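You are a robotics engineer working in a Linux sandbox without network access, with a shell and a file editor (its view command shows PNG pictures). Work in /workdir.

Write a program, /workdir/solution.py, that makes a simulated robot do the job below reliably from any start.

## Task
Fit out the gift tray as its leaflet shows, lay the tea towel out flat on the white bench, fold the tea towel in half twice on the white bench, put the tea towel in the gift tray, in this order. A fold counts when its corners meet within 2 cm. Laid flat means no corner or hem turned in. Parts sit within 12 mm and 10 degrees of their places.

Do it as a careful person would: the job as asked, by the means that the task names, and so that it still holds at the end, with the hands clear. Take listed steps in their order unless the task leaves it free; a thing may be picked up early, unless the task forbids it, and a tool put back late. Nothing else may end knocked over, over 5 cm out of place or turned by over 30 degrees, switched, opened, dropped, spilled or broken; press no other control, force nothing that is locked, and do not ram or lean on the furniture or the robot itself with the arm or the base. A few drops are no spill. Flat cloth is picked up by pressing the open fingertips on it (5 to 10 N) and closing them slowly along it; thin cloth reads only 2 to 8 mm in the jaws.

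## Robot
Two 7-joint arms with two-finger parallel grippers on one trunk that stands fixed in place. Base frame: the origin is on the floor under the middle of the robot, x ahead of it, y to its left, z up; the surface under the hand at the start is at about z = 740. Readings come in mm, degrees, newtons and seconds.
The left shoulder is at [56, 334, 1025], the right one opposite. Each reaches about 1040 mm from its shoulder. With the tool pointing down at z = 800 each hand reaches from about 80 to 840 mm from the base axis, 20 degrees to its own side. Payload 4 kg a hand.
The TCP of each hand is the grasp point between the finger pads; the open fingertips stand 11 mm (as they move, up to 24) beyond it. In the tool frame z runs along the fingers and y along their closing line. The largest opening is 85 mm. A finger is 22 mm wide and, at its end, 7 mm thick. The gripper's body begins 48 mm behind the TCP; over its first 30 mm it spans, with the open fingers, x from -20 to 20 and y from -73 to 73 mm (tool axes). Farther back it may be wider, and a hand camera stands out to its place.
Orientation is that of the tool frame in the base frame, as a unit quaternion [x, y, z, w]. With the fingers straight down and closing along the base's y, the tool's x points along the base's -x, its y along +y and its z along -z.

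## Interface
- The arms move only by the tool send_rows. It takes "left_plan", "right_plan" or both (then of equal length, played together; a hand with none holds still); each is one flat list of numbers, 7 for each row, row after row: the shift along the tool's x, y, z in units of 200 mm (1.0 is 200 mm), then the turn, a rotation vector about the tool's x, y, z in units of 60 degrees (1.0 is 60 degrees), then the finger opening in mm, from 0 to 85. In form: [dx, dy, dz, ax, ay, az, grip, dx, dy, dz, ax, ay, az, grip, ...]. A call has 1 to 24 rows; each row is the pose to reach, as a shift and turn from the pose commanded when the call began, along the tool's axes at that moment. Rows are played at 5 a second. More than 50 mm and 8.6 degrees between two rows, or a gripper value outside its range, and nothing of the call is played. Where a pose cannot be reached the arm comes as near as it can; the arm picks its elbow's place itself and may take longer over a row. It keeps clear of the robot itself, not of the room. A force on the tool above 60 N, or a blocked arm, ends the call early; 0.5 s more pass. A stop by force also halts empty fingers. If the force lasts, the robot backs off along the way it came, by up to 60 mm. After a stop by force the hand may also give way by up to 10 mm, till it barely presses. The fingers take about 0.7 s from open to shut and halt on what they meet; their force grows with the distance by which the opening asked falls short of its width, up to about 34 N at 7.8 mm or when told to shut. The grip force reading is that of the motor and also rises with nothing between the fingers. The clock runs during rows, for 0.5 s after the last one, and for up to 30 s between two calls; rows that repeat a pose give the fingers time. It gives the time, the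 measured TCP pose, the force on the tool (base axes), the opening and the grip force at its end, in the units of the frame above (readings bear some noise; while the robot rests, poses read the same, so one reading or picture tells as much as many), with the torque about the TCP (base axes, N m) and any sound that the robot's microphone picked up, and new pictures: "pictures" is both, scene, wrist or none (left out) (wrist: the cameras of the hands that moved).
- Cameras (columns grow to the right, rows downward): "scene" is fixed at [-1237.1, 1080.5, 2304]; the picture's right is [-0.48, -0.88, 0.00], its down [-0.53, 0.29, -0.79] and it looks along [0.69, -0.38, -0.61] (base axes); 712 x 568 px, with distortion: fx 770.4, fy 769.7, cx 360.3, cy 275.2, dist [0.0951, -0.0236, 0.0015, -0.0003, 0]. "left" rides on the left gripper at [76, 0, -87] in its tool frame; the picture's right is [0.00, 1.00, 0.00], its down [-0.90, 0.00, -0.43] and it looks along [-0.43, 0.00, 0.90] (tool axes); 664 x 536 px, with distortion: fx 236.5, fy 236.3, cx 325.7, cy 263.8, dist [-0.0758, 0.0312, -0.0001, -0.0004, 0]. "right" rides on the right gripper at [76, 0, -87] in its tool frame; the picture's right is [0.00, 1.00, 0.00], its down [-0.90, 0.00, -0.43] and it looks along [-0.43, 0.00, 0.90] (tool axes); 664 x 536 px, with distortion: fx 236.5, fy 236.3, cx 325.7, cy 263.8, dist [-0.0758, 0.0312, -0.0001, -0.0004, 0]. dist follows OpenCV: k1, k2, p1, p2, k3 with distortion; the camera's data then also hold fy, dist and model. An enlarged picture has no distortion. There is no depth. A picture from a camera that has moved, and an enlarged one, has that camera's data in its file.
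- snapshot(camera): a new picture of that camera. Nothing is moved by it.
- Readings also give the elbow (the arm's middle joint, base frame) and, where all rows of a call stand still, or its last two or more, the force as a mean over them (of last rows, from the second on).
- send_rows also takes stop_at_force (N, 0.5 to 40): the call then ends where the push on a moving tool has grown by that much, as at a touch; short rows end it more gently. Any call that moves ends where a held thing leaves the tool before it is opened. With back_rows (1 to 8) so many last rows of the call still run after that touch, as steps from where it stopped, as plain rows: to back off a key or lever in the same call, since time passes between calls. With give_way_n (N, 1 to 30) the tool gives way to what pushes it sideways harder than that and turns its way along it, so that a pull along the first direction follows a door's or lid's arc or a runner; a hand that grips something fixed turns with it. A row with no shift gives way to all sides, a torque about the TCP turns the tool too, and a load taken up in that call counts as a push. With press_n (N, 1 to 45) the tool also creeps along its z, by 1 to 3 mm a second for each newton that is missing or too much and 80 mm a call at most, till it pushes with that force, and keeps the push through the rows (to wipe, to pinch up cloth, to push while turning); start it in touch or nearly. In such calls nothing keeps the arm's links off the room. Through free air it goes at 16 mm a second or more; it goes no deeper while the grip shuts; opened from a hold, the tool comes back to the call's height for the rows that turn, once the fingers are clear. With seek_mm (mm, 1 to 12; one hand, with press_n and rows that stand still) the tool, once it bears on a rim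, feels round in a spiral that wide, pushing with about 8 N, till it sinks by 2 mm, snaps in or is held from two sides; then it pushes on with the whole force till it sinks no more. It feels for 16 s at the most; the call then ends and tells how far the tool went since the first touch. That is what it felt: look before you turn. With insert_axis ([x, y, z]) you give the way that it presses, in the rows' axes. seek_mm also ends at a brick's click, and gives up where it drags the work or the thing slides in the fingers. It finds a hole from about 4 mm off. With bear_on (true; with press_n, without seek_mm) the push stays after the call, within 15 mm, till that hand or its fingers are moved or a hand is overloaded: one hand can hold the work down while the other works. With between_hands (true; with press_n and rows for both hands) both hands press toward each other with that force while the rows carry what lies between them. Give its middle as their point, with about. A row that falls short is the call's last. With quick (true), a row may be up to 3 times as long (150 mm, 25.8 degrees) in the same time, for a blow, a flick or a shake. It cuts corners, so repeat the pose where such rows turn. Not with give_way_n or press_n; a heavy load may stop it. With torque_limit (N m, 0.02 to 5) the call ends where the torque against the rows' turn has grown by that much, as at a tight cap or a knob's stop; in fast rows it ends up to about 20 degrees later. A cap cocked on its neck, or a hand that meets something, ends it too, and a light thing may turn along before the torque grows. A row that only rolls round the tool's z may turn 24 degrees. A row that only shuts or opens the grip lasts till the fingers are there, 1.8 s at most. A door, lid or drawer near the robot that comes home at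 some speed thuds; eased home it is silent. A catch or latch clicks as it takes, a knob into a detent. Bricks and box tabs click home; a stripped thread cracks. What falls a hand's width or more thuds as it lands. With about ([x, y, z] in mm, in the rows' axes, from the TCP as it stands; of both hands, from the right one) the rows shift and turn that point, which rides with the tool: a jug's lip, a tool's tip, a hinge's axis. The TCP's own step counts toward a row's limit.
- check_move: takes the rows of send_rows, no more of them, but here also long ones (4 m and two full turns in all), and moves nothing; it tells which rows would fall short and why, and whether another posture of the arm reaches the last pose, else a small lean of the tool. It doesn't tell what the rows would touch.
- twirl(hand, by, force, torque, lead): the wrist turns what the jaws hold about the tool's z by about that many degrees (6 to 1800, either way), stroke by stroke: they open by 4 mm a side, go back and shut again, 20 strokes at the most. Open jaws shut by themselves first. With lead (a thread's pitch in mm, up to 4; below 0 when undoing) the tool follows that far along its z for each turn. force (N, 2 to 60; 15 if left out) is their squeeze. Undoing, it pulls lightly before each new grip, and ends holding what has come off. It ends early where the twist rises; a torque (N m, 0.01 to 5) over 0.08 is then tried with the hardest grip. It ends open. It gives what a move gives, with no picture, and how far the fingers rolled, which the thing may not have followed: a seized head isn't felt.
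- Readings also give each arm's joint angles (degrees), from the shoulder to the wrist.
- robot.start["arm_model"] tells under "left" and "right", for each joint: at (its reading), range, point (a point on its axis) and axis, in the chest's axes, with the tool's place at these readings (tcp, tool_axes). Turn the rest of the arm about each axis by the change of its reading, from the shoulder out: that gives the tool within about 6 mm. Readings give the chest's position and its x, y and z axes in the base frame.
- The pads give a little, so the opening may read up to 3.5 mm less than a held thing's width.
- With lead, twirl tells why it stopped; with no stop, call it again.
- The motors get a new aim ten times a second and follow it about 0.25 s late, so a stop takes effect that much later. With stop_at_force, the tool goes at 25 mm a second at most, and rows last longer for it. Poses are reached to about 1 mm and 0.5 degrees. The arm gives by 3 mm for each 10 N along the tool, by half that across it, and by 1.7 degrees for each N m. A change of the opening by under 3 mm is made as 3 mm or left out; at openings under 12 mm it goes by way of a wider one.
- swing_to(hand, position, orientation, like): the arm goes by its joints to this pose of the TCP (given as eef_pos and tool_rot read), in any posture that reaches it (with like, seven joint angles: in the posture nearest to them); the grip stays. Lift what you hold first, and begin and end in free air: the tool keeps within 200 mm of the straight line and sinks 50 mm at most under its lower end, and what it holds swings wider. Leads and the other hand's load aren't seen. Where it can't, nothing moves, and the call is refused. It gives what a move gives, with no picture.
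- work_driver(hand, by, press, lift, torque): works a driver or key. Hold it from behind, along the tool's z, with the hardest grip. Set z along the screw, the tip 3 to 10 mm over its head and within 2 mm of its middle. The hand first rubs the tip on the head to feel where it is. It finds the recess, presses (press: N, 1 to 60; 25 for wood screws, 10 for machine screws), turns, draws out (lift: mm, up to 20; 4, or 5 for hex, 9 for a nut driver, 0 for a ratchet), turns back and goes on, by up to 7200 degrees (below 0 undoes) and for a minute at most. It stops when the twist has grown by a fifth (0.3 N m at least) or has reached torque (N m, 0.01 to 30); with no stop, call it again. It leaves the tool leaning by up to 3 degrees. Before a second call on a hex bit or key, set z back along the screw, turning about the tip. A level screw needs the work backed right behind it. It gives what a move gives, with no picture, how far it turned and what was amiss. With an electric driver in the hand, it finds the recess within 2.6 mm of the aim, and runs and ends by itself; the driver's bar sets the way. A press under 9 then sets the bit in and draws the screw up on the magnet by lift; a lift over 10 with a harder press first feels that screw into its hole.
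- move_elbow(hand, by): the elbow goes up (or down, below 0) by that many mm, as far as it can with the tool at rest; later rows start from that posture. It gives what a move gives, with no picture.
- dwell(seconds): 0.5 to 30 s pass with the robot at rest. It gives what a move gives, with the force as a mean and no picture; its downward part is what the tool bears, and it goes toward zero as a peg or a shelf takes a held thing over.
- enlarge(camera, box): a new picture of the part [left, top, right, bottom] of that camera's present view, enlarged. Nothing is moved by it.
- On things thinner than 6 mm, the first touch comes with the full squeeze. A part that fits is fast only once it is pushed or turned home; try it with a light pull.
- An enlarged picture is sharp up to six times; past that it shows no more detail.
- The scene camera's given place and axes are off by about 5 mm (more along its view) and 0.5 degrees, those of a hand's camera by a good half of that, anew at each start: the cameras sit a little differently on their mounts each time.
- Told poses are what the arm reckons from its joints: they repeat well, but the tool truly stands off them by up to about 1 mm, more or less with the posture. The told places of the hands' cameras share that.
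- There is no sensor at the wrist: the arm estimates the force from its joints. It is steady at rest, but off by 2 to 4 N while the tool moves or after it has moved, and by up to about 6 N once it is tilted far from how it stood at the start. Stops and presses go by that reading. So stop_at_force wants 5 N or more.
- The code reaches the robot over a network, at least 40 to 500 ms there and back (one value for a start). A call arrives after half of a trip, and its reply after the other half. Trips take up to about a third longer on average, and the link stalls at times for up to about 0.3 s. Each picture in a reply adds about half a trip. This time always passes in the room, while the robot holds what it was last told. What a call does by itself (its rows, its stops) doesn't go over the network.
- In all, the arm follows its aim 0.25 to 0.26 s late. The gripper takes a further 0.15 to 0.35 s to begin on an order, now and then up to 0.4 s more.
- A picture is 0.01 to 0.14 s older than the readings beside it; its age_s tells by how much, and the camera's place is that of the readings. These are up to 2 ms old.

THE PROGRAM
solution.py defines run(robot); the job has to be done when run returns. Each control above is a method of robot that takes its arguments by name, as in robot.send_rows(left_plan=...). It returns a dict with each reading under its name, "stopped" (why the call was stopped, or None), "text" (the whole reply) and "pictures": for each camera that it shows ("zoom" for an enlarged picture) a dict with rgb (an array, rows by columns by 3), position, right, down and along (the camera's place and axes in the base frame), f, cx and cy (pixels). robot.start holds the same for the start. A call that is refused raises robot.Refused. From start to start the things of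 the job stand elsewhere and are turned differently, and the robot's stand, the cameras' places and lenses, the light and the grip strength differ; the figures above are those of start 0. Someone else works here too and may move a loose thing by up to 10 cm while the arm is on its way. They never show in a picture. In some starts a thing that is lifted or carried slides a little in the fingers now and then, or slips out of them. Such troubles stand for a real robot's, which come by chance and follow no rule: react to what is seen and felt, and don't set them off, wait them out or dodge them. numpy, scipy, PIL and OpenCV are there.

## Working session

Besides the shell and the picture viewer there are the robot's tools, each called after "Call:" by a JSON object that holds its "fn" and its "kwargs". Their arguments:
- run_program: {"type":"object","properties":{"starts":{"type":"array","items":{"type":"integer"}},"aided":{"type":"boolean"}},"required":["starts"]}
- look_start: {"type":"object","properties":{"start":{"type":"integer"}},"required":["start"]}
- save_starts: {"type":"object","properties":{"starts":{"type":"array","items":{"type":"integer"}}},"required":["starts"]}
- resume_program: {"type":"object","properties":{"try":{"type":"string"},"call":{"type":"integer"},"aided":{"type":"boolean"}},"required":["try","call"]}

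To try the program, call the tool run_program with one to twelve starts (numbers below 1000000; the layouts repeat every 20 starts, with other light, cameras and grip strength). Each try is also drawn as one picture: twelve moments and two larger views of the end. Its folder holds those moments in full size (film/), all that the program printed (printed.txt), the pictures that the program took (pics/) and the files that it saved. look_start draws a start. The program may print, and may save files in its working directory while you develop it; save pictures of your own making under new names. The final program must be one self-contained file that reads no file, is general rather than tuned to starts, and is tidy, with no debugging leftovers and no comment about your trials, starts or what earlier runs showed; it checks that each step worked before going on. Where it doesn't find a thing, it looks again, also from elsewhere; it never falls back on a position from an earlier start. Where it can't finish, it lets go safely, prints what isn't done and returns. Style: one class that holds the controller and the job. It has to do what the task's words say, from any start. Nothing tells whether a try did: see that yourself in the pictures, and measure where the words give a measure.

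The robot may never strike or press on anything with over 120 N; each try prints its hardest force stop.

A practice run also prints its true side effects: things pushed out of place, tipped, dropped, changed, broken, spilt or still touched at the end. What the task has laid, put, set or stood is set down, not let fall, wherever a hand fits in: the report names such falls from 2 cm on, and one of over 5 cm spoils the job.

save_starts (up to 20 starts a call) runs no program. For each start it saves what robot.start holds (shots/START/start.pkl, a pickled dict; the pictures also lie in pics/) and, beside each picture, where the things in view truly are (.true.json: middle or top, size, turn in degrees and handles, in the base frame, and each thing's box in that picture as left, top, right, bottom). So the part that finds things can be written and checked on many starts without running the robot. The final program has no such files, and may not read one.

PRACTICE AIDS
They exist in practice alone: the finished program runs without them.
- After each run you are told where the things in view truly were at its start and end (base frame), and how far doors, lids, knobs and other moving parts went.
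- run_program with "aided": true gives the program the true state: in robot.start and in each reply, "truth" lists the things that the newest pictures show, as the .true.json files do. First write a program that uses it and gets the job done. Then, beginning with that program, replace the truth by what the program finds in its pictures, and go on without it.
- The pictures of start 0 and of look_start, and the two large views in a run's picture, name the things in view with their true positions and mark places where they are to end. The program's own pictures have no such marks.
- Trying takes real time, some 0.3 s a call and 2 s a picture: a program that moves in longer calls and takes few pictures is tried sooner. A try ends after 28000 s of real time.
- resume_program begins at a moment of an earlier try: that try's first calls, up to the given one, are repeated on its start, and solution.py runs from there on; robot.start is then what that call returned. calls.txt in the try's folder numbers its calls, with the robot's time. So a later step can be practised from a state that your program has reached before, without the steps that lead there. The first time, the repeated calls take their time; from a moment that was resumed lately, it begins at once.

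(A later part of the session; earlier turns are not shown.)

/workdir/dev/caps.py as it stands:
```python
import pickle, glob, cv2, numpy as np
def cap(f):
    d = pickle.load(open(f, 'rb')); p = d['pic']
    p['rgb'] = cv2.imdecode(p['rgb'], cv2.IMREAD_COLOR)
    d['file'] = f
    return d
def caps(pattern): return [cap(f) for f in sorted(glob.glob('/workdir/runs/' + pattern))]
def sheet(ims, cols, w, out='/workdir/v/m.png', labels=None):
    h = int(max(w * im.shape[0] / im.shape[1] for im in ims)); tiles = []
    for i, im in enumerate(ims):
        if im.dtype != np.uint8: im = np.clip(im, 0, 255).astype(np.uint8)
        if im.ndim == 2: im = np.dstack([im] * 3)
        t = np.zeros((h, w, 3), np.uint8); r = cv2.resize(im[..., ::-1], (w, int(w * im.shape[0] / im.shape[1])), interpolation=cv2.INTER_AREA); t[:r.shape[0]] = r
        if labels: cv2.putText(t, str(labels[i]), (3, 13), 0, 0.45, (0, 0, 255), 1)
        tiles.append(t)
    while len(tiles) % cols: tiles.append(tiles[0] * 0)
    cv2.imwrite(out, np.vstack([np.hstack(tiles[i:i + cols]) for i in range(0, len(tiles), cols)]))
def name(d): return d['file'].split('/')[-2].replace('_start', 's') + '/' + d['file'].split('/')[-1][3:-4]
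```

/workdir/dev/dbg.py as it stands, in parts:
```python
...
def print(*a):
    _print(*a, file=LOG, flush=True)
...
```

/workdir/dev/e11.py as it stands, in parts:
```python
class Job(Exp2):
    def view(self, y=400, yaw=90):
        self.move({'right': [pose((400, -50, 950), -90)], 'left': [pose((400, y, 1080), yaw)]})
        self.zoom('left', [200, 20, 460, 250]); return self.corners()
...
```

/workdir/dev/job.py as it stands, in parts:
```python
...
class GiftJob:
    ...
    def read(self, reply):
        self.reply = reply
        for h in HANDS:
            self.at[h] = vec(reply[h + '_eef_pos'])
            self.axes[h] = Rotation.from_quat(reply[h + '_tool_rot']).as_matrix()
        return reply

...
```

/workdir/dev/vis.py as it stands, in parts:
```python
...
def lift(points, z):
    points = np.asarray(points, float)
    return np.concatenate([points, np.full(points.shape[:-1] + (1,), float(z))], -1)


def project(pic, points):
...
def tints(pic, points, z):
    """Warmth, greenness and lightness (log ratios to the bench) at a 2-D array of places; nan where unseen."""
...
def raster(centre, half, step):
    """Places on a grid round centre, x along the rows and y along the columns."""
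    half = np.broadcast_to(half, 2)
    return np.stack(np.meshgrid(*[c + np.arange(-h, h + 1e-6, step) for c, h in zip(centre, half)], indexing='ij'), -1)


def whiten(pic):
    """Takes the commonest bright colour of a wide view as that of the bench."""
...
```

```bash
cd /workdir && cat dev/e4.py | head -50; for r in 005 004; do echo; cut -c1-150 runs/${r}_start3/log.txt 2>/dev/null | head -40 || true; done; ls runs | head -12 | tr '\n' ' '
```

```text
class Job(Exp):
    def run(self):
        X, Y = 185, 155
        self.snap('scene')
        self.carry({'right': [(X + 150, Y + 50, 1080)], 'left': [(X + 150, Y + 425, 1080)]})
        r = self.carry({'right': [(X + 150, Y + 10, 1080)], 'left': [(X + 150, Y + 465, 1080)]}, step=5, stop_at_force=5)
        self.show('taut', 'left'); self.show('taut', 'right'); self.corners()
        d = (self.tip('left')[1] - self.tip('right')[1]) / 2 - 4
        yl, yr = Y + 235 + d, Y + 235 - d
        way = [(X - 20, 1080), (X - 20, 990), (X + 30, 950), (X + 200, 800), (X + 300, 760), (X + 305, 745)]
        self.carry({'right': [(x, yr, z) for x, z in way[:2]], 'left': [(x, yl, z) for x, z in way[:2]]}, step=30)
        self.show('edge', 'left'); self.snap('scene'); self.corners()
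        self.carry({'right': [(x, yr, z) for x, z in way[2:]], 'left': [(x, yl, z) for x, z in way[2:]]}, step=25)
        self.show('laid', 'left'); self.snap('scene'); self.corners()
        self.release(self.p)
        self.carry({'right': [(400, -100, 1050)], 'left': [(X + 170, Y + 300, 1000)]})
        self.top(X + 200, Y + 235)
        c = self.corners()
def run(robot):
    Job(robot).run()

   towel [[461, 511, 741], [356, 417, 741], [591, 390, 754], [513, 546, 756]] 0.27 top 807.0
ready t 12.1 left [ 420.1  229.9 1073.4] F [-1.3, 0.8, -1.5] w 85.3 gf 0.1 q [13.0, 9.0, -2.8, 91.6, 0.5, 79.5, 74.0] real 9
ready t 15.9 right [ 420. -230. 1074.] F [0.9, -0.2, 0.1] w 85.3 gf 0.0 q [15.8, 8.9, 0.8, 91.5, -0.3, 79.7, 75.0] real 12
   towel [[461, 511, 741], [356, 417, 741], [591, 390, 754], [513, 546, 756]] 0.27 top 807.0
pinched t 23.0 left [509.7 531.2 765.9] F [-0.3, 1.5, 6.2] w 2.0 gf 37.9 q [-21.7, 45.1, 4.3, 96.5, -5.1, 38.7, 118.7] real 27
   lean 0.0
no reach left [ 355.  215. 1290.] 90
  short left 39.5 [ 363.1  235.6 1280.8] [ 355.   215.  1313.5] 
hang t 27.4 left [ 363.1  235.6 1280.8] F [-0.6, 1.7, -0.5] w 2.0 gf 37.9 q [16.3, 5.2, -1.0, 57.1, 0.2, 117.5, 72.9] real 46
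   towel [[329, 246, 1022], [408, 230, 787], [312, 156, 886], [363, 241, 1284]] 0.1 top 1284.0
hang 503.0 1
no reach left [ 355.  205. 1248.] 90
   towel [[347, 503, 750], [415, 212, 748], [352, 274, 748], [356, 530, 975]] 0.28 top 975.0
pinched t 41.8 right [415.3 237.2 766.2] F [1.8, -1.0, 7.1] w 2.4 gf 37.7 q [54.6, 65.2, -9.0, 49.3, 9.0, 65.7, 28.2] real 94
   lean 0.0
diag t 45.0 left [ 244.3  634.1 1123.6] F [-0.6, -3.1, -1.8] w 2.0 gf 37.7 q [-30.0, 5.6, 33.0, 87.1, -3.1, 88.3, 152.8] real 105
diag t 45.0 right [ 243.6  175.7 1039.4] F [1.0, 3.6, 1.6] w 2.4 gf 37.3 q [63.6, 33.3, -12.3, 62.6, 6.7, 85.0, 15.6] real 105
   towel [[205, 532, 867], [244, 156, 1017], [232, 309, 906], [244, 639, 1127]] 0.18 top 1134.0
   towel [[354, 575, 741], [478, 178, 747], [369, 341, 741], [485, 650, 876]] 0.49 top 881.0
pinched t 68.2 right [392.  339.2 766.9] F [1.6, -1.6, 7.6] w 2.8 gf 8.3 q [59.5, 73.7, -11.2, 30.0, 7.5, 69.5, 25.4] real 181
   lean 8.0
edge t 71.6 left [ 485.3  585.7 1103.3] F [-0.5, 1.4, -1.5] w 2.0 gf 37.8 q [-15.6, 26.6, 27.8, 63.4, -11.8, 92.8, 130.3] real 192
edge t 71.6 right [ 484.5  198.5 1098.4] F [0.0, -0.5, 1.2] w 2.4 gf 7.6 q [41.0, 47.1, -18.0, 29.3, 2.1, 91.0, 38.7] real 192
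   towel [[480, 606, 840], [456, 180, 802], [471, 191, 1068], [485, 591, 1107]] 0.17 top 1111.0
laid t 76.2 left [225.3 583.5 778.1] F [0.5, 0.1, -1.1] w 2.0 gf 38.0 q [-51.1, 30.1, 8.4, 133.3, -15.1, 17.3, 162.8] real 208
laid t 76.2 right [225.8 205.5 778.5] F [0.3, -0.2, 1.3] w 2.4 gf 7.6 q [67.1, 50.8, -10.4, 80.7, 11.1, 49.3, 9.0] real 208
   towel [[454, 610, 742], [466, 179, 741], [212, 188, 752], [225, 588, 782]] 0.81 top 786.0
   towel [[455, 610, 742], [466, 179, 741], [187, 181, 744], [209, 590, 755]] 0.86 top 772.0
end t 83.2 left [ 354.8  419.5 1149.3] F [-0.5, 0.7, -1.5] w 84.8 gf 0.1 q [-24.8, 1.7, 1.2, 86.7, -8.9, 95.8, 115.8] real 220

002_start3 003_start3 004_start0 004_start1 004_start13 004_start17 005_start0 005_start11 005_start17 005_start3 006_start3 007_start3 
```

```bash
cd /workdir/dev && cat > t4.py <<'EOF'
from caps import *; from vis import *
ims=[];lab=[]
for s in (0,2,4,5,7,12,16,18):
    w=whiten(caps(f'035_start{s}/cap*parts*')[0]['pic'])
    d=caps(f'035_start{s}/cap*heap*')[0]; q=dict(d['pic'],white=w); tx,ty=d['truth']['gift tray']['centre'][:2]
    P=raster((tx+70,ty+355),(230,240),1.5)[::-1,::-1]; T=tints(q,P,745); T=cv2.GaussianBlur(T,(5,5),0)
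    uv=project(q,lift(P,745)).astype(np.float32); im=cv2.remap(q['rgb'],uv[...,0],uv[...,1],1)
    for c in d['truth']['tea towel']['own_corners']:
        cv2.circle(im,(int((P[0,0,1]-c[1])/1.5),int((P[0,0,0]-c[0])/1.5)),4,(255,0,0))
    ims+= [im,np.nan_to_num(T[...,0])*1500+50]; lab+=[s,s]
sheet(ims,6,270,labels=lab)
EOF
python3 t4.py
```

```text
(no output)
```

View /workdir/v/m.png

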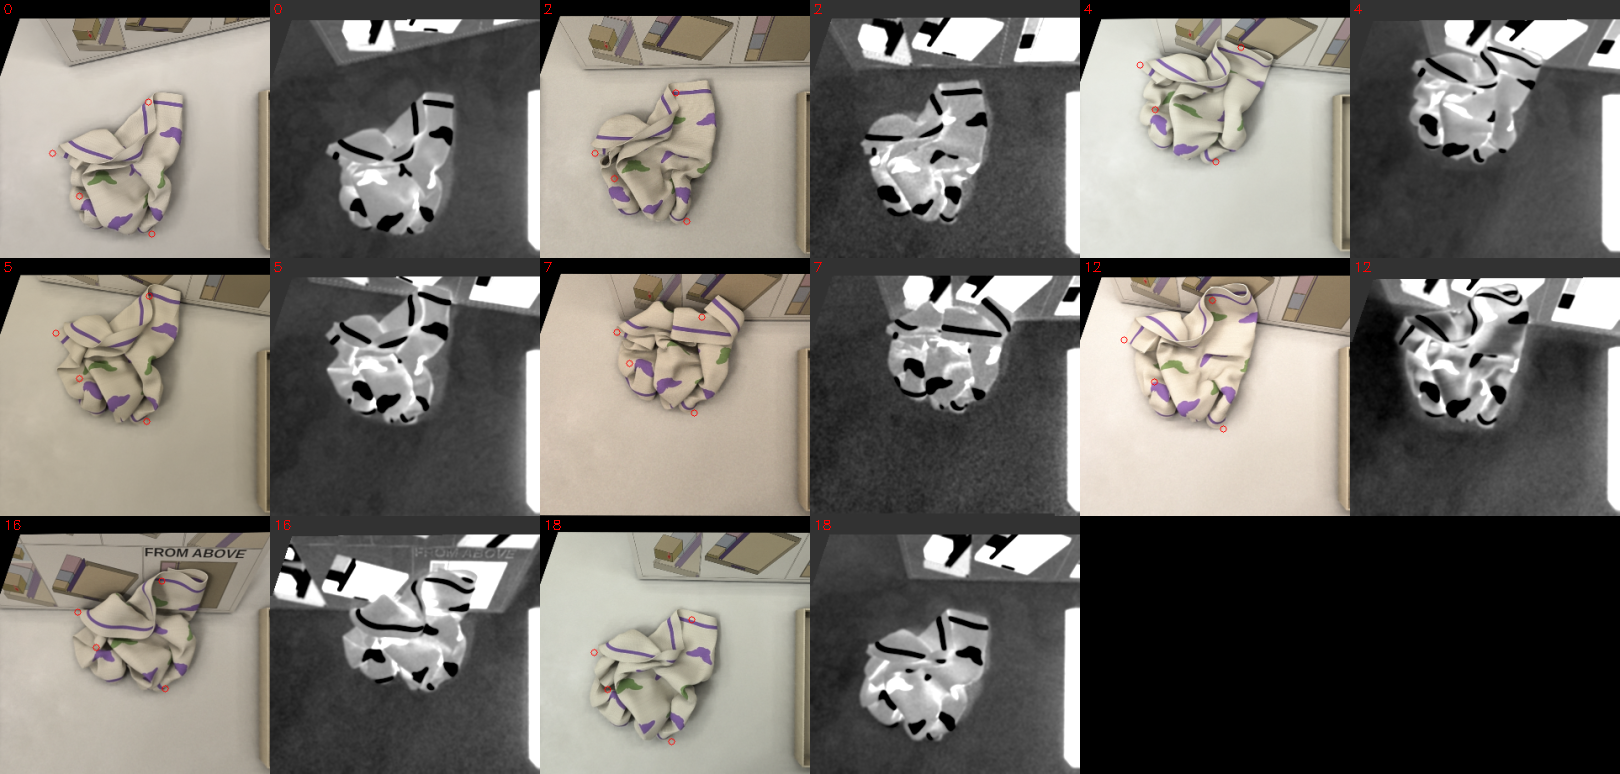

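```bash
cd /workdir/dev && mkdir -p p && cat > p/0head.py <<'EOF'
"""Fits out the gift tray, then spreads the tea towel, folds it twice and lays it in the tray.

Lengths are in mm and angles in degrees, in the robot's base frame.
"""
import cv2
import numpy as np
from scipy import ndimage
from scipy.optimize import least_squares
from scipy.spatial.transform import Rotation

UP = np.array([0.0, 0.0, 1.0])
HANDS = ('left', 'right')
SIDE = {'left': 1, 'right': -1}
SHOULDER = {'left': np.array([60.0, 330.0, 1025.0]), 'right': np.array([60.0, -330.0, 1025.0])}
UPPER_ARM, FOREARM, HAND = 421.0, 314.0, 333.5
TIP = 23.5
CAMERA = np.array([76.0, 0.0, -87.0])
VIEW = (160, 0, 500, 290)

BENCH = 740.0
TRAY, TRAY_FLOOR, RIM, SLOT = 264.0, 744.0, 770.0, 70.0
DIVIDER, PART_HEIGHT, BOX_WIDTH, PART_TOP = 263.0, 42.0, 50.0, 787.0
# The leaflet's boxes in its order, with their lengths and their places along the narrow bay.
BOXES = {'pink': (110.0, 75.0), 'blue': (75.0, -19.5), 'yellow': (65.0, -94.5)}
BOX_ROW = 104.5
TOWEL = (313.0, 433.0)
# Warmth and greenness against the white bench.
HUE = {'tray': (0.135, 0.025), 'pink': (0.03, -0.11), 'blue': (-0.22, -0.02), 'yellow': (0.25, 0.06)}


class Stuck(Exception):
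    """A step can't be finished."""


def vec(*parts):
    return np.hstack(parts).astype(float)


def unit(v):
    return np.asarray(v, float) / max(np.linalg.norm(v), 1e-9)


def heading(degrees):
    return vec(np.cos(np.radians(degrees)), np.sin(np.radians(degrees)))


def bearing(v):
    return np.degrees(np.arctan2(v[1], v[0]))


def wrapped(angle, middle=0.0, period=360.0):
    return middle + (angle - middle + period / 2) % period - period / 2


def downward(yaw, lean=0.0, roll=0.0):
    """Tool axes for fingers pointing down; lean tips them about their closing line, roll along it."""
    return Rotation.from_euler('ZYX', [yaw, 180 - lean, roll], degrees=True).as_matrix()


def pose(tip, yaw, lean=0.0, roll=0.0):
    """Tool pose that puts the shut fingertips at tip."""
    axes = downward(yaw, lean, roll)
    return vec(tip) - TIP * axes[:, 2], axes


def reachable(hand, tip, axes):
    wrist = tip - HAND * axes[:, 2] - SHOULDER[hand]
    span = np.linalg.norm(wrist)
    if not 285 < span < 702:
        return False
    line = wrist / span
    foot = (UPPER_ARM ** 2 - FOREARM ** 2 + span ** 2) / (2 * span)
    elbow = foot * line + np.sqrt(UPPER_ARM ** 2 - foot ** 2) * unit(UP - line[2] * line)
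    return unit(wrist - elbow) @ axes[:, 2] > np.cos(np.radians(104))


def reaching(hand, tip, yaw, roll=0.0):
    """Like pose, but tilted to or from the shoulder by as little as the arm needs."""
    tip = vec(tip)
    hinge = vec(heading(bearing(tip - SHOULDER[hand]) - 90), 0)
    for tilt in sorted(range(-60, 81), key=abs):
        axes = Rotation.from_rotvec(tilt * hinge, degrees=True).as_matrix() @ downward(yaw, 0, roll)
        if reachable(hand, tip, axes):
            return tip - TIP * axes[:, 2], axes
    return pose(tip, yaw, 0, roll)


def lift(points, z):
    points = np.asarray(points, float)
    return np.concatenate([points, np.full(points.shape[:-1] + (1,), float(z))], -1)


def raster(centre, half, step):
    """Places on a grid round centre, x along the rows and y along the columns."""
    lines = [c + np.arange(-h, h + 1e-6, step) for c, h in zip(centre, np.broadcast_to(half, 2))]
    return np.stack(np.meshgrid(*lines, indexing='ij'), -1)


def project(pic, points):
    rays = points - pic['position']
    depth = np.maximum(rays @ pic['along'], 1e-3)
    x, y = rays @ pic['right'] / depth, rays @ pic['down'] / depth
    if 'dist' in pic:
        k1, k2, p1, p2, k3 = pic['dist']
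        r2 = np.minimum(x * x + y * y, 4.0)
        scale = 1 + k1 * r2 + k2 * r2 ** 2 + k3 * r2 ** 3
        x, y = x * scale + 2 * p1 * x * y + p2 * (r2 + 2 * x * x), y * scale + p1 * (r2 + 2 * y * y) + 2 * p2 * x * y
    return np.stack([pic['f'] * x + pic['cx'], pic.get('fy', pic['f']) * y + pic['cy']], -1)


def tints(pic, places, z, blur=0):
    """Warmth, greenness and lightness (log ratios to the bench) at a 2-D array of places; nan where unseen."""
    uv = project(pic, lift(places, z)).astype(np.float32)
    rgb = cv2.remap(pic['rgb'].astype(np.float32), uv[..., 0], uv[..., 1], cv2.INTER_LINEAR)
    red, green, blue = np.moveaxis(np.log(rgb + 4), -1, 0)
    tint = np.stack([red - blue, green - (red + blue) / 2, (red + green + blue) / 3], -1) - pic['white']
    rows, columns = pic['rgb'].shape[:2]
    fingers = VIEW[3] if 'dist' in pic else rows - 1
    tint[(uv < 0).any(-1) | (uv[..., 0] > columns - 1) | (uv[..., 1] > fingers)] = np.nan
    return cv2.GaussianBlur(tint, (0, 0), blur) if blur else tint


def bench_colour(pic):
    """The commonest bright colour in a wide view."""
    tint = tints(dict(pic, white=0), raster(pic['position'][:2], 450, 4), BENCH, 0.8).reshape(-1, 3)
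    tint = tint[np.isfinite(tint[:, 0])]
    tint = tint[tint[:, 2] > np.percentile(tint[:, 2], 35)]
    white = np.median(tint, 0)
    for radius in (0.06, 0.04, 0.025, 0.025):
        away = np.linalg.norm(tint[:, :2] - white[:2], axis=1)
        white = np.median(tint[away <= max(radius, away.min())], 0)
    return white


def likeness(tint, name, spread):
    away = np.linalg.norm(tint[..., :2] - HUE[name], axis=-1) / spread
    return np.nan_to_num(np.exp(-away ** 2) * (tint[..., 2] > -0.8))


def purple(tint):
    return (tint[..., 1] < -0.16) & (tint[..., 0] < 0.0)


def best_rectangle(score, places, size, angles, rim, gap):
    """The rectangle with the most score just inside its outline and the least outside: contrast, centre, angle."""
    step = places[1, 0, 0] - places[0, 0, 0]
    around = raster((0, 0), step * np.ceil((np.hypot(*size) / 2 + rim + gap) / step), step)
    best = (-1.0, None, None)
    for angle in angles:
        out = np.maximum(np.abs(around @ heading(angle)) - size[0] / 2, np.abs(around @ heading(angle + 90)) - size[1] / 2)
        inner, outer = (out <= 0) & (out > -rim), (out > gap) & (out <= gap + rim)
        match = cv2.filter2D(np.float32(score), -1, np.float32(inner / inner.sum() - outer / outer.sum()),
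                             borderType=cv2.BORDER_CONSTANT)
        index = np.unravel_index(np.argmax(match), match.shape)
        if match[index] > best[0]:
            best = (float(match[index]), places[index], float(angle))
    return best


def outline(pic, centre, angle, size, z, span, pieces, strength):
    """Rows of x, y and side: where the colour's slope is strongest across each piece of a rectangle's sides."""
    found = []
    across = np.arange(-span - 2, span + 2.01, 0.25)
    for side in range(4):
        out, along = heading(angle + 90 * side), heading(angle + 90 * side + 90)
        middle = centre + out * size[side % 2] / 2
        cuts = np.linspace(-1, 1, pieces + 1) * (size[1 - side % 2] / 2 - span - 2)
        for a, b in zip(cuts, cuts[1:]):
            places = middle + np.linspace(a, b, 40)[:, None, None] * along + across[:, None] * out
            slope = ndimage.gaussian_filter1d(np.median(tints(pic, places, z), 0), 3, axis=0, order=1)[8:-8]
            if np.isfinite(slope).all() and strength(slope).max() > 1:
                found.append((*(middle + (a + b) / 2 * along + across[8 + np.argmax(strength(slope))] * out), side))
    return np.array(found).reshape(-1, 3)


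def misfit(points, sides, angle, size):
    """How far points, given from a rectangle's centre, lie outside their sides."""
    sides = sides.astype(int)
    out = np.array([heading(angle + 90 * side) for side in range(4)])[sides]
    return (points * out).sum(1) - np.asarray(size)[sides % 2] / 2


def corrected(pic, fix):
    """The picture with its camera shifted and turned along its own axes."""
    frame = np.column_stack([pic['right'], pic['down'], pic['along']])
    right, down, along = (frame @ Rotation.from_rotvec(fix[3:], degrees=True).as_matrix()).T
    return dict(pic, position=pic['position'] + frame @ fix[:3], right=right, down=down, along=along)


def fit_rim(pic, centre, angle, whole):
    """Fits the inner edge of the tray's rim, all of it or only round the wide bay: centre, angle, edge points."""
    start = vec(centre, angle)
    for span in (16, 7, 3):
        points = outline(pic, centre, angle, (TRAY, TRAY), RIM, span, 6,
                         lambda slope: -slope[:, 0] * slope[:, 2].clip(0) / 4e-5)
        if not whole:
            points = points[(points[:, :2] - centre) @ heading(angle + 90) < SLOT - 15]

        def errors(x):
            return vec(misfit(points[:, :2] - x[:2], points[:, 2], x[2], (x[3], x[3])), (x[:3] - start) / 50,
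                       (x[3] - TRAY) * (0.02 if whole else 2))
        fit = least_squares(errors, vec(centre, angle, TRAY), loss='cauchy')
        centre, angle = fit.x[:2], fit.x[2]
    return centre, angle, points[np.abs(fit.fun[:-4]) < 1.5]


def calibrate(pics, centre, angle):
    """The camera's error on its mount, from views of the tray's rim at several turns of the hand."""
    rays = []
    for pic in pics:
        centre, angle, points = fit_rim(pic, centre, angle, True)
        frame = np.column_stack([pic['right'], pic['down'], pic['along']])
        rays.append(((lift(points[:, :2], RIM) - pic['position']) @ frame, points[:, 2]))

    def errors(x):
        parts = [x[:3] / 6, x[3:6] / 0.6]
        for pic, (local, sides) in zip(pics, rays):
            true = corrected(pic, x[:6])
            ways = local @ np.array([true['right'], true['down'], true['along']])
            hits = true['position'] + ways * (RIM - true['position'][2]) / ways[:, 2:]
            parts.append(misfit(hits[:, :2] - x[6:8], sides, x[8], (TRAY, TRAY)))
        return np.concatenate(parts)
    fit = least_squares(errors, vec(np.zeros(6), centre, angle), loss='soft_l1')
    return fit.x[:6], fit.x[6:8], fit.x[8], np.sum(np.abs(fit.fun[6:]) < 1)


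def spot_box(pic, colour, places, z):
    tint = tints(pic, places, z, 0.6)
    reach = int(8 / (places[1, 0, 0] - places[0, 0, 0])) | 1
    score = ndimage.grey_closing(likeness(tint, colour, 0.085), reach)
    return best_rectangle(score, places, (BOXES[colour][0], BOX_WIDTH), range(0, 180, 6), 10, 2)


def fit_lid(pic, centre, angle, size, z):
    """Fits a box's top in space: its middle, its axes and the share of its outline that was seen to fit."""
    seen = size
    for span in (7, 3):
        points = outline(pic, centre, angle, seen, z, span, 4, lambda slope: np.linalg.norm(slope * (4, 6, 1), axis=1) / 0.012)
        fit = least_squares(lambda x: vec(misfit(points[:, :2] - x[:2], points[:, 2], x[2], x[3:]),
                                          (x - vec(centre, angle, seen)) / 30),
                            vec(centre, angle, seen), loss='cauchy')
        centre, angle, seen = fit.x[:2], fit.x[2], fit.x[3:]
    rays = lift(points[:, :2], z) - pic['position']

    def errors(x):
        axes = Rotation.from_euler('ZYX', x[3:], degrees=True).as_matrix()
        hits = pic['position'] + rays * ((x[:3] - pic['position']) @ axes[:, 2] / (rays @ axes[:, 2]))[:, None]
        return vec(misfit(((hits - x[:3]) @ axes)[:, :2], points[:, 2], 0, size), (x[:3] - vec(centre, z)) / 150, x[4:] / 40)
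    fit = least_squares(errors, vec(centre, z, angle, 0, 0), loss='cauchy', f_scale=0.4)
    sides = np.bincount(points[np.abs(fit.fun[:-5]) < 0.8, 2].astype(int), minlength=4)
    return fit.x[:3], Rotation.from_euler('ZYX', fit.x[3:], degrees=True).as_matrix(), sides.sum() / 16 * (sides.min() > 1)


def fit_divider(pic, centre, angle):
    """Fits the top edge of the standing divider, seen from above: centre, angle and length."""
    along, across = heading(angle), heading(angle + 90)
    s, t = np.arange(-175, 175, 0.5), np.arange(-25, 25.1, 0.25)
    card = purple(tints(pic, centre + s[:, None, None] * along + t[:, None] * across, PART_TOP))
    labels, count = ndimage.label(ndimage.binary_closing(card, np.ones((9, 1))))
    if not count:
        return centre, angle, 0.0
    blob = labels == 1 + np.argmax([rows.stop - rows.start for rows, _ in ndimage.find_objects(labels)])
    rows = np.flatnonzero(blob.any(1))
    middles = blob[rows] @ t / blob[rows].sum(1)
    offset, slope = least_squares(lambda x: x[0] + x[1] * s[rows] - middles, (0, 0), loss='cauchy', f_scale=0.5).x
    middle = (s[rows[0]] + s[rows[-1]]) / 2
    return centre + middle * along + (offset + slope * middle) * across, angle + np.degrees(slope), s[rows[-1]] - s[rows[0]]
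EOF
cat > t3.py <<'EOF'
from caps import *
exec(open('p/0head.py').read())
np.set_printoptions(precision=1,suppress=True,linewidth=250)
N={'pink':'pink notelet box','blue':'blue seal box','yellow':'yellow peg box'}
def ang(a): return round((a+90)%180-90,1)
for s in (0,1,2,4,5,7,9,10,12,15,16,18):
    ov=caps(f'035_start{s}/cap*parts*'); w=bench_colour(ov[0]['pic']); fix=np.zeros(6)
    tx,ty=ov[0]['truth']['gift tray']['centre'][:2]; out=[]
    if s in (0,1,5,12,18):
        fix,c,a,n=calibrate([dict(x['pic'],white=w) for x in caps(f'035_start{s}/cap*tray*')],vec(tx+9,ty-8),2)
        for tag in ('divover','boxover','done'):
            e=caps(f'035_start{s}/cap*{tag}*')[0]; f=fit_rim(corrected(dict(e['pic'],white=w),fix),c,a,False)
            out.append('%s %s %.1f %s'%(tag,f[0]-e['truth']['gift tray']['centre'][:2],f[1],np.bincount(f[2][:,2].astype(int),minlength=4)))
        print('  cal',c-(tx,ty),round(a,1),n,*out); out=[]
    for o,d,(col,n) in zip(ov[1:],caps(f'035_start{s}/cap*_box.pkl'),N.items()):
        t=d['truth'][n]; q=corrected(dict(o['pic'],white=w),fix)
        c,ctr,a=spot_box(q,col,raster((tx+40,ty+680),(260,250),3),787)
        q=corrected(dict(d['pic'],white=w),fix)
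        c2,ctr2,a2=spot_box(q,col,raster(ctr,100,2),787); m,ax,good=fit_lid(q,ctr2,a2,(BOXES[col][0],50),787)
        out.append('%.2f|%.2f %s a%s t%d/%d %.1f'%(c,c2,m-21*ax[:,2]-t['centre'],ang(bearing(ax[:,0])-t['yaw']-90),np.degrees(np.arccos(ax[2,2])),t['tilt'],good))
    print(s,' || '.join(out))
EOF
python3 t3.py
```

```text
  cal [0.  1.4] 0.1 72 divover [-0.1  1.6] -0.3 [2 0 0 1] boxover [0.2 4.4] -0.3 [3 0 0 0] done [-0.1  1.4] -0.3 [3 0 4 5]
0 0.44|0.68 [-0.5 -0.2 -0.2] a-0.1 t0/0 1.0 || 0.79|0.80 [-1.1 -0.8 -0.9] a-0.1 t2/0 0.9 || 0.65|0.60 [-0.5 -0.2 -0. ] a0.1 t1/0 0.9
  cal [0.8 0.2] 0.2 72 divover [0.8 0.2] 0.2 [0 0 0 0] boxover [1.  1.2] 0.2 [3 0 0 0] done [ 0.6 -0.2] 0.2 [3 0 4 5]
1 0.31|0.72 [ 1.2 -0.2 -0. ] a-0.1 t6/6 1.0 || 0.77|0.80 [ 0.6  0.2 -1.1] a-0.1 t7/8 0.9 || 0.51|0.70 [ 0.6 -0.7  0. ] a-0.1 t2/0 0.9
2 0.75|0.80 [-2.4 -0.3  1.1] a-0.1 t0/0 1.0 || 0.75|0.82 [-1.5  2.4  0.8] a-0.4 t1/0 0.9 || 0.59|0.69 [-3.2 -0.8  1.8] a0.3 t2/0 0.0
4 0.49|0.70 [-2.9 -1.7 -9.8] a0.2 t0/0 0.0 || 0.69|0.61 [ -4.4  -1.8 -10.4] a-0.2 t7/6 0.9 || 0.55|0.57 [-4.7  1.9 -9.3] a0.1 t3/0 0.9
  cal [-0.7 -0.2] -0.1 72 divover [-0.5 -0.2] -0.2 [1 0 0 0] boxover [-0.4  0.8] 0.1 [3 0 0 0] done [-0.5 -0.1] -0.1 [3 0 4 5]
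5 0.48|0.72 [-0.1 -0.6 -0.7] a-0.4 t1/0 1.0 || 0.83|0.82 [ 0.1 -0.3 -1. ] a0.2 t1/0 0.9 || 0.70|0.58 [-1.  -0.   0.2] a-0.0 t4/0 0.9
7 0.44|0.56 [ 1.9 -0.3  3.4] a0.2 t5/6 1.0 || 0.78|0.83 [-0.2  0.6  3.6] a-0.3 t6/7 0.9 || 0.67|0.64 [-0.   0.3  5. ] a0.1 t2/0 0.9
9 0.65|0.69 [-3.6  2.3 -5.7] a-0.1 t1/0 1.0 || 0.79|0.75 [-3.1 -2.3 -6. ] a0.1 t1/0 0.9 || 0.59|0.59 [-8.4  1.1  2.5] a1.0 t19/0 0.0
10 0.51|0.66 [-4.3  0.6  3.9] a3.5 t8/8 0.0 || 0.78|0.78 [-0.6 -2.5 -3.5] a-0.8 t6/8 0.9 || 0.62|0.57 [ 4.5 -5.2 -6.8] a2.2 t21/0 0.8
  cal [-1.  -0.9] -0.2 72 divover [-1.  -0.9] -0.2 [0 0 0 0] boxover [-0.5  0.1] -0.0 [3 0 0 0] done [-0.8 -1.1] -0.2 [3 0 4 5]
12 0.27|0.70 [-0.9 -0.6 -1.2] a-0.9 t5/6 0.0 || 0.77|0.85 [-0.3 -0.6 -0.3] a-0.5 t0/0 0.9 || 0.25|0.00 [ 143. -410.    0.] a-27.0 t0/8 0.0
15 0.34|0.79 [ 1.1  0.1 -0.4] a-0.4 t6/6 0.9 || 0.81|0.80 [ 0.1 -1.6 -0.3] a0.3 t0/0 0.9 || 0.67|0.62 [0.4 0.1 0.7] a0.3 t2/0 0.9
16 0.44|0.65 [-3.2  0.1 -1.4] a0.5 t1/0 1.0 || 0.82|0.78 [-2.9 -1.6 -1.2] a-0.1 t0/0 0.9 || 0.57|0.69 [-0.6 -3.9 -0.7] a0.0 t2/0 0.9
  cal [0.7 0.2] -0.4 72 divover [0.3 0.1] -0.2 [2 0 0 1] boxover [0.  1.2] -0.3 [4 0 0 1] done [0.9 0.2] -0.4 [4 0 4 6]
18 0.78|0.79 [ 0.6  1.2 -0.4] a0.1 t0/0 0.9 || 0.78|0.82 [ 1.2  1.  -0.5] a-0.2 t0/0 0.9 || 0.65|0.60 [ 0.5 -0.2  0.4] a-1.1 t4/0 0.9
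```

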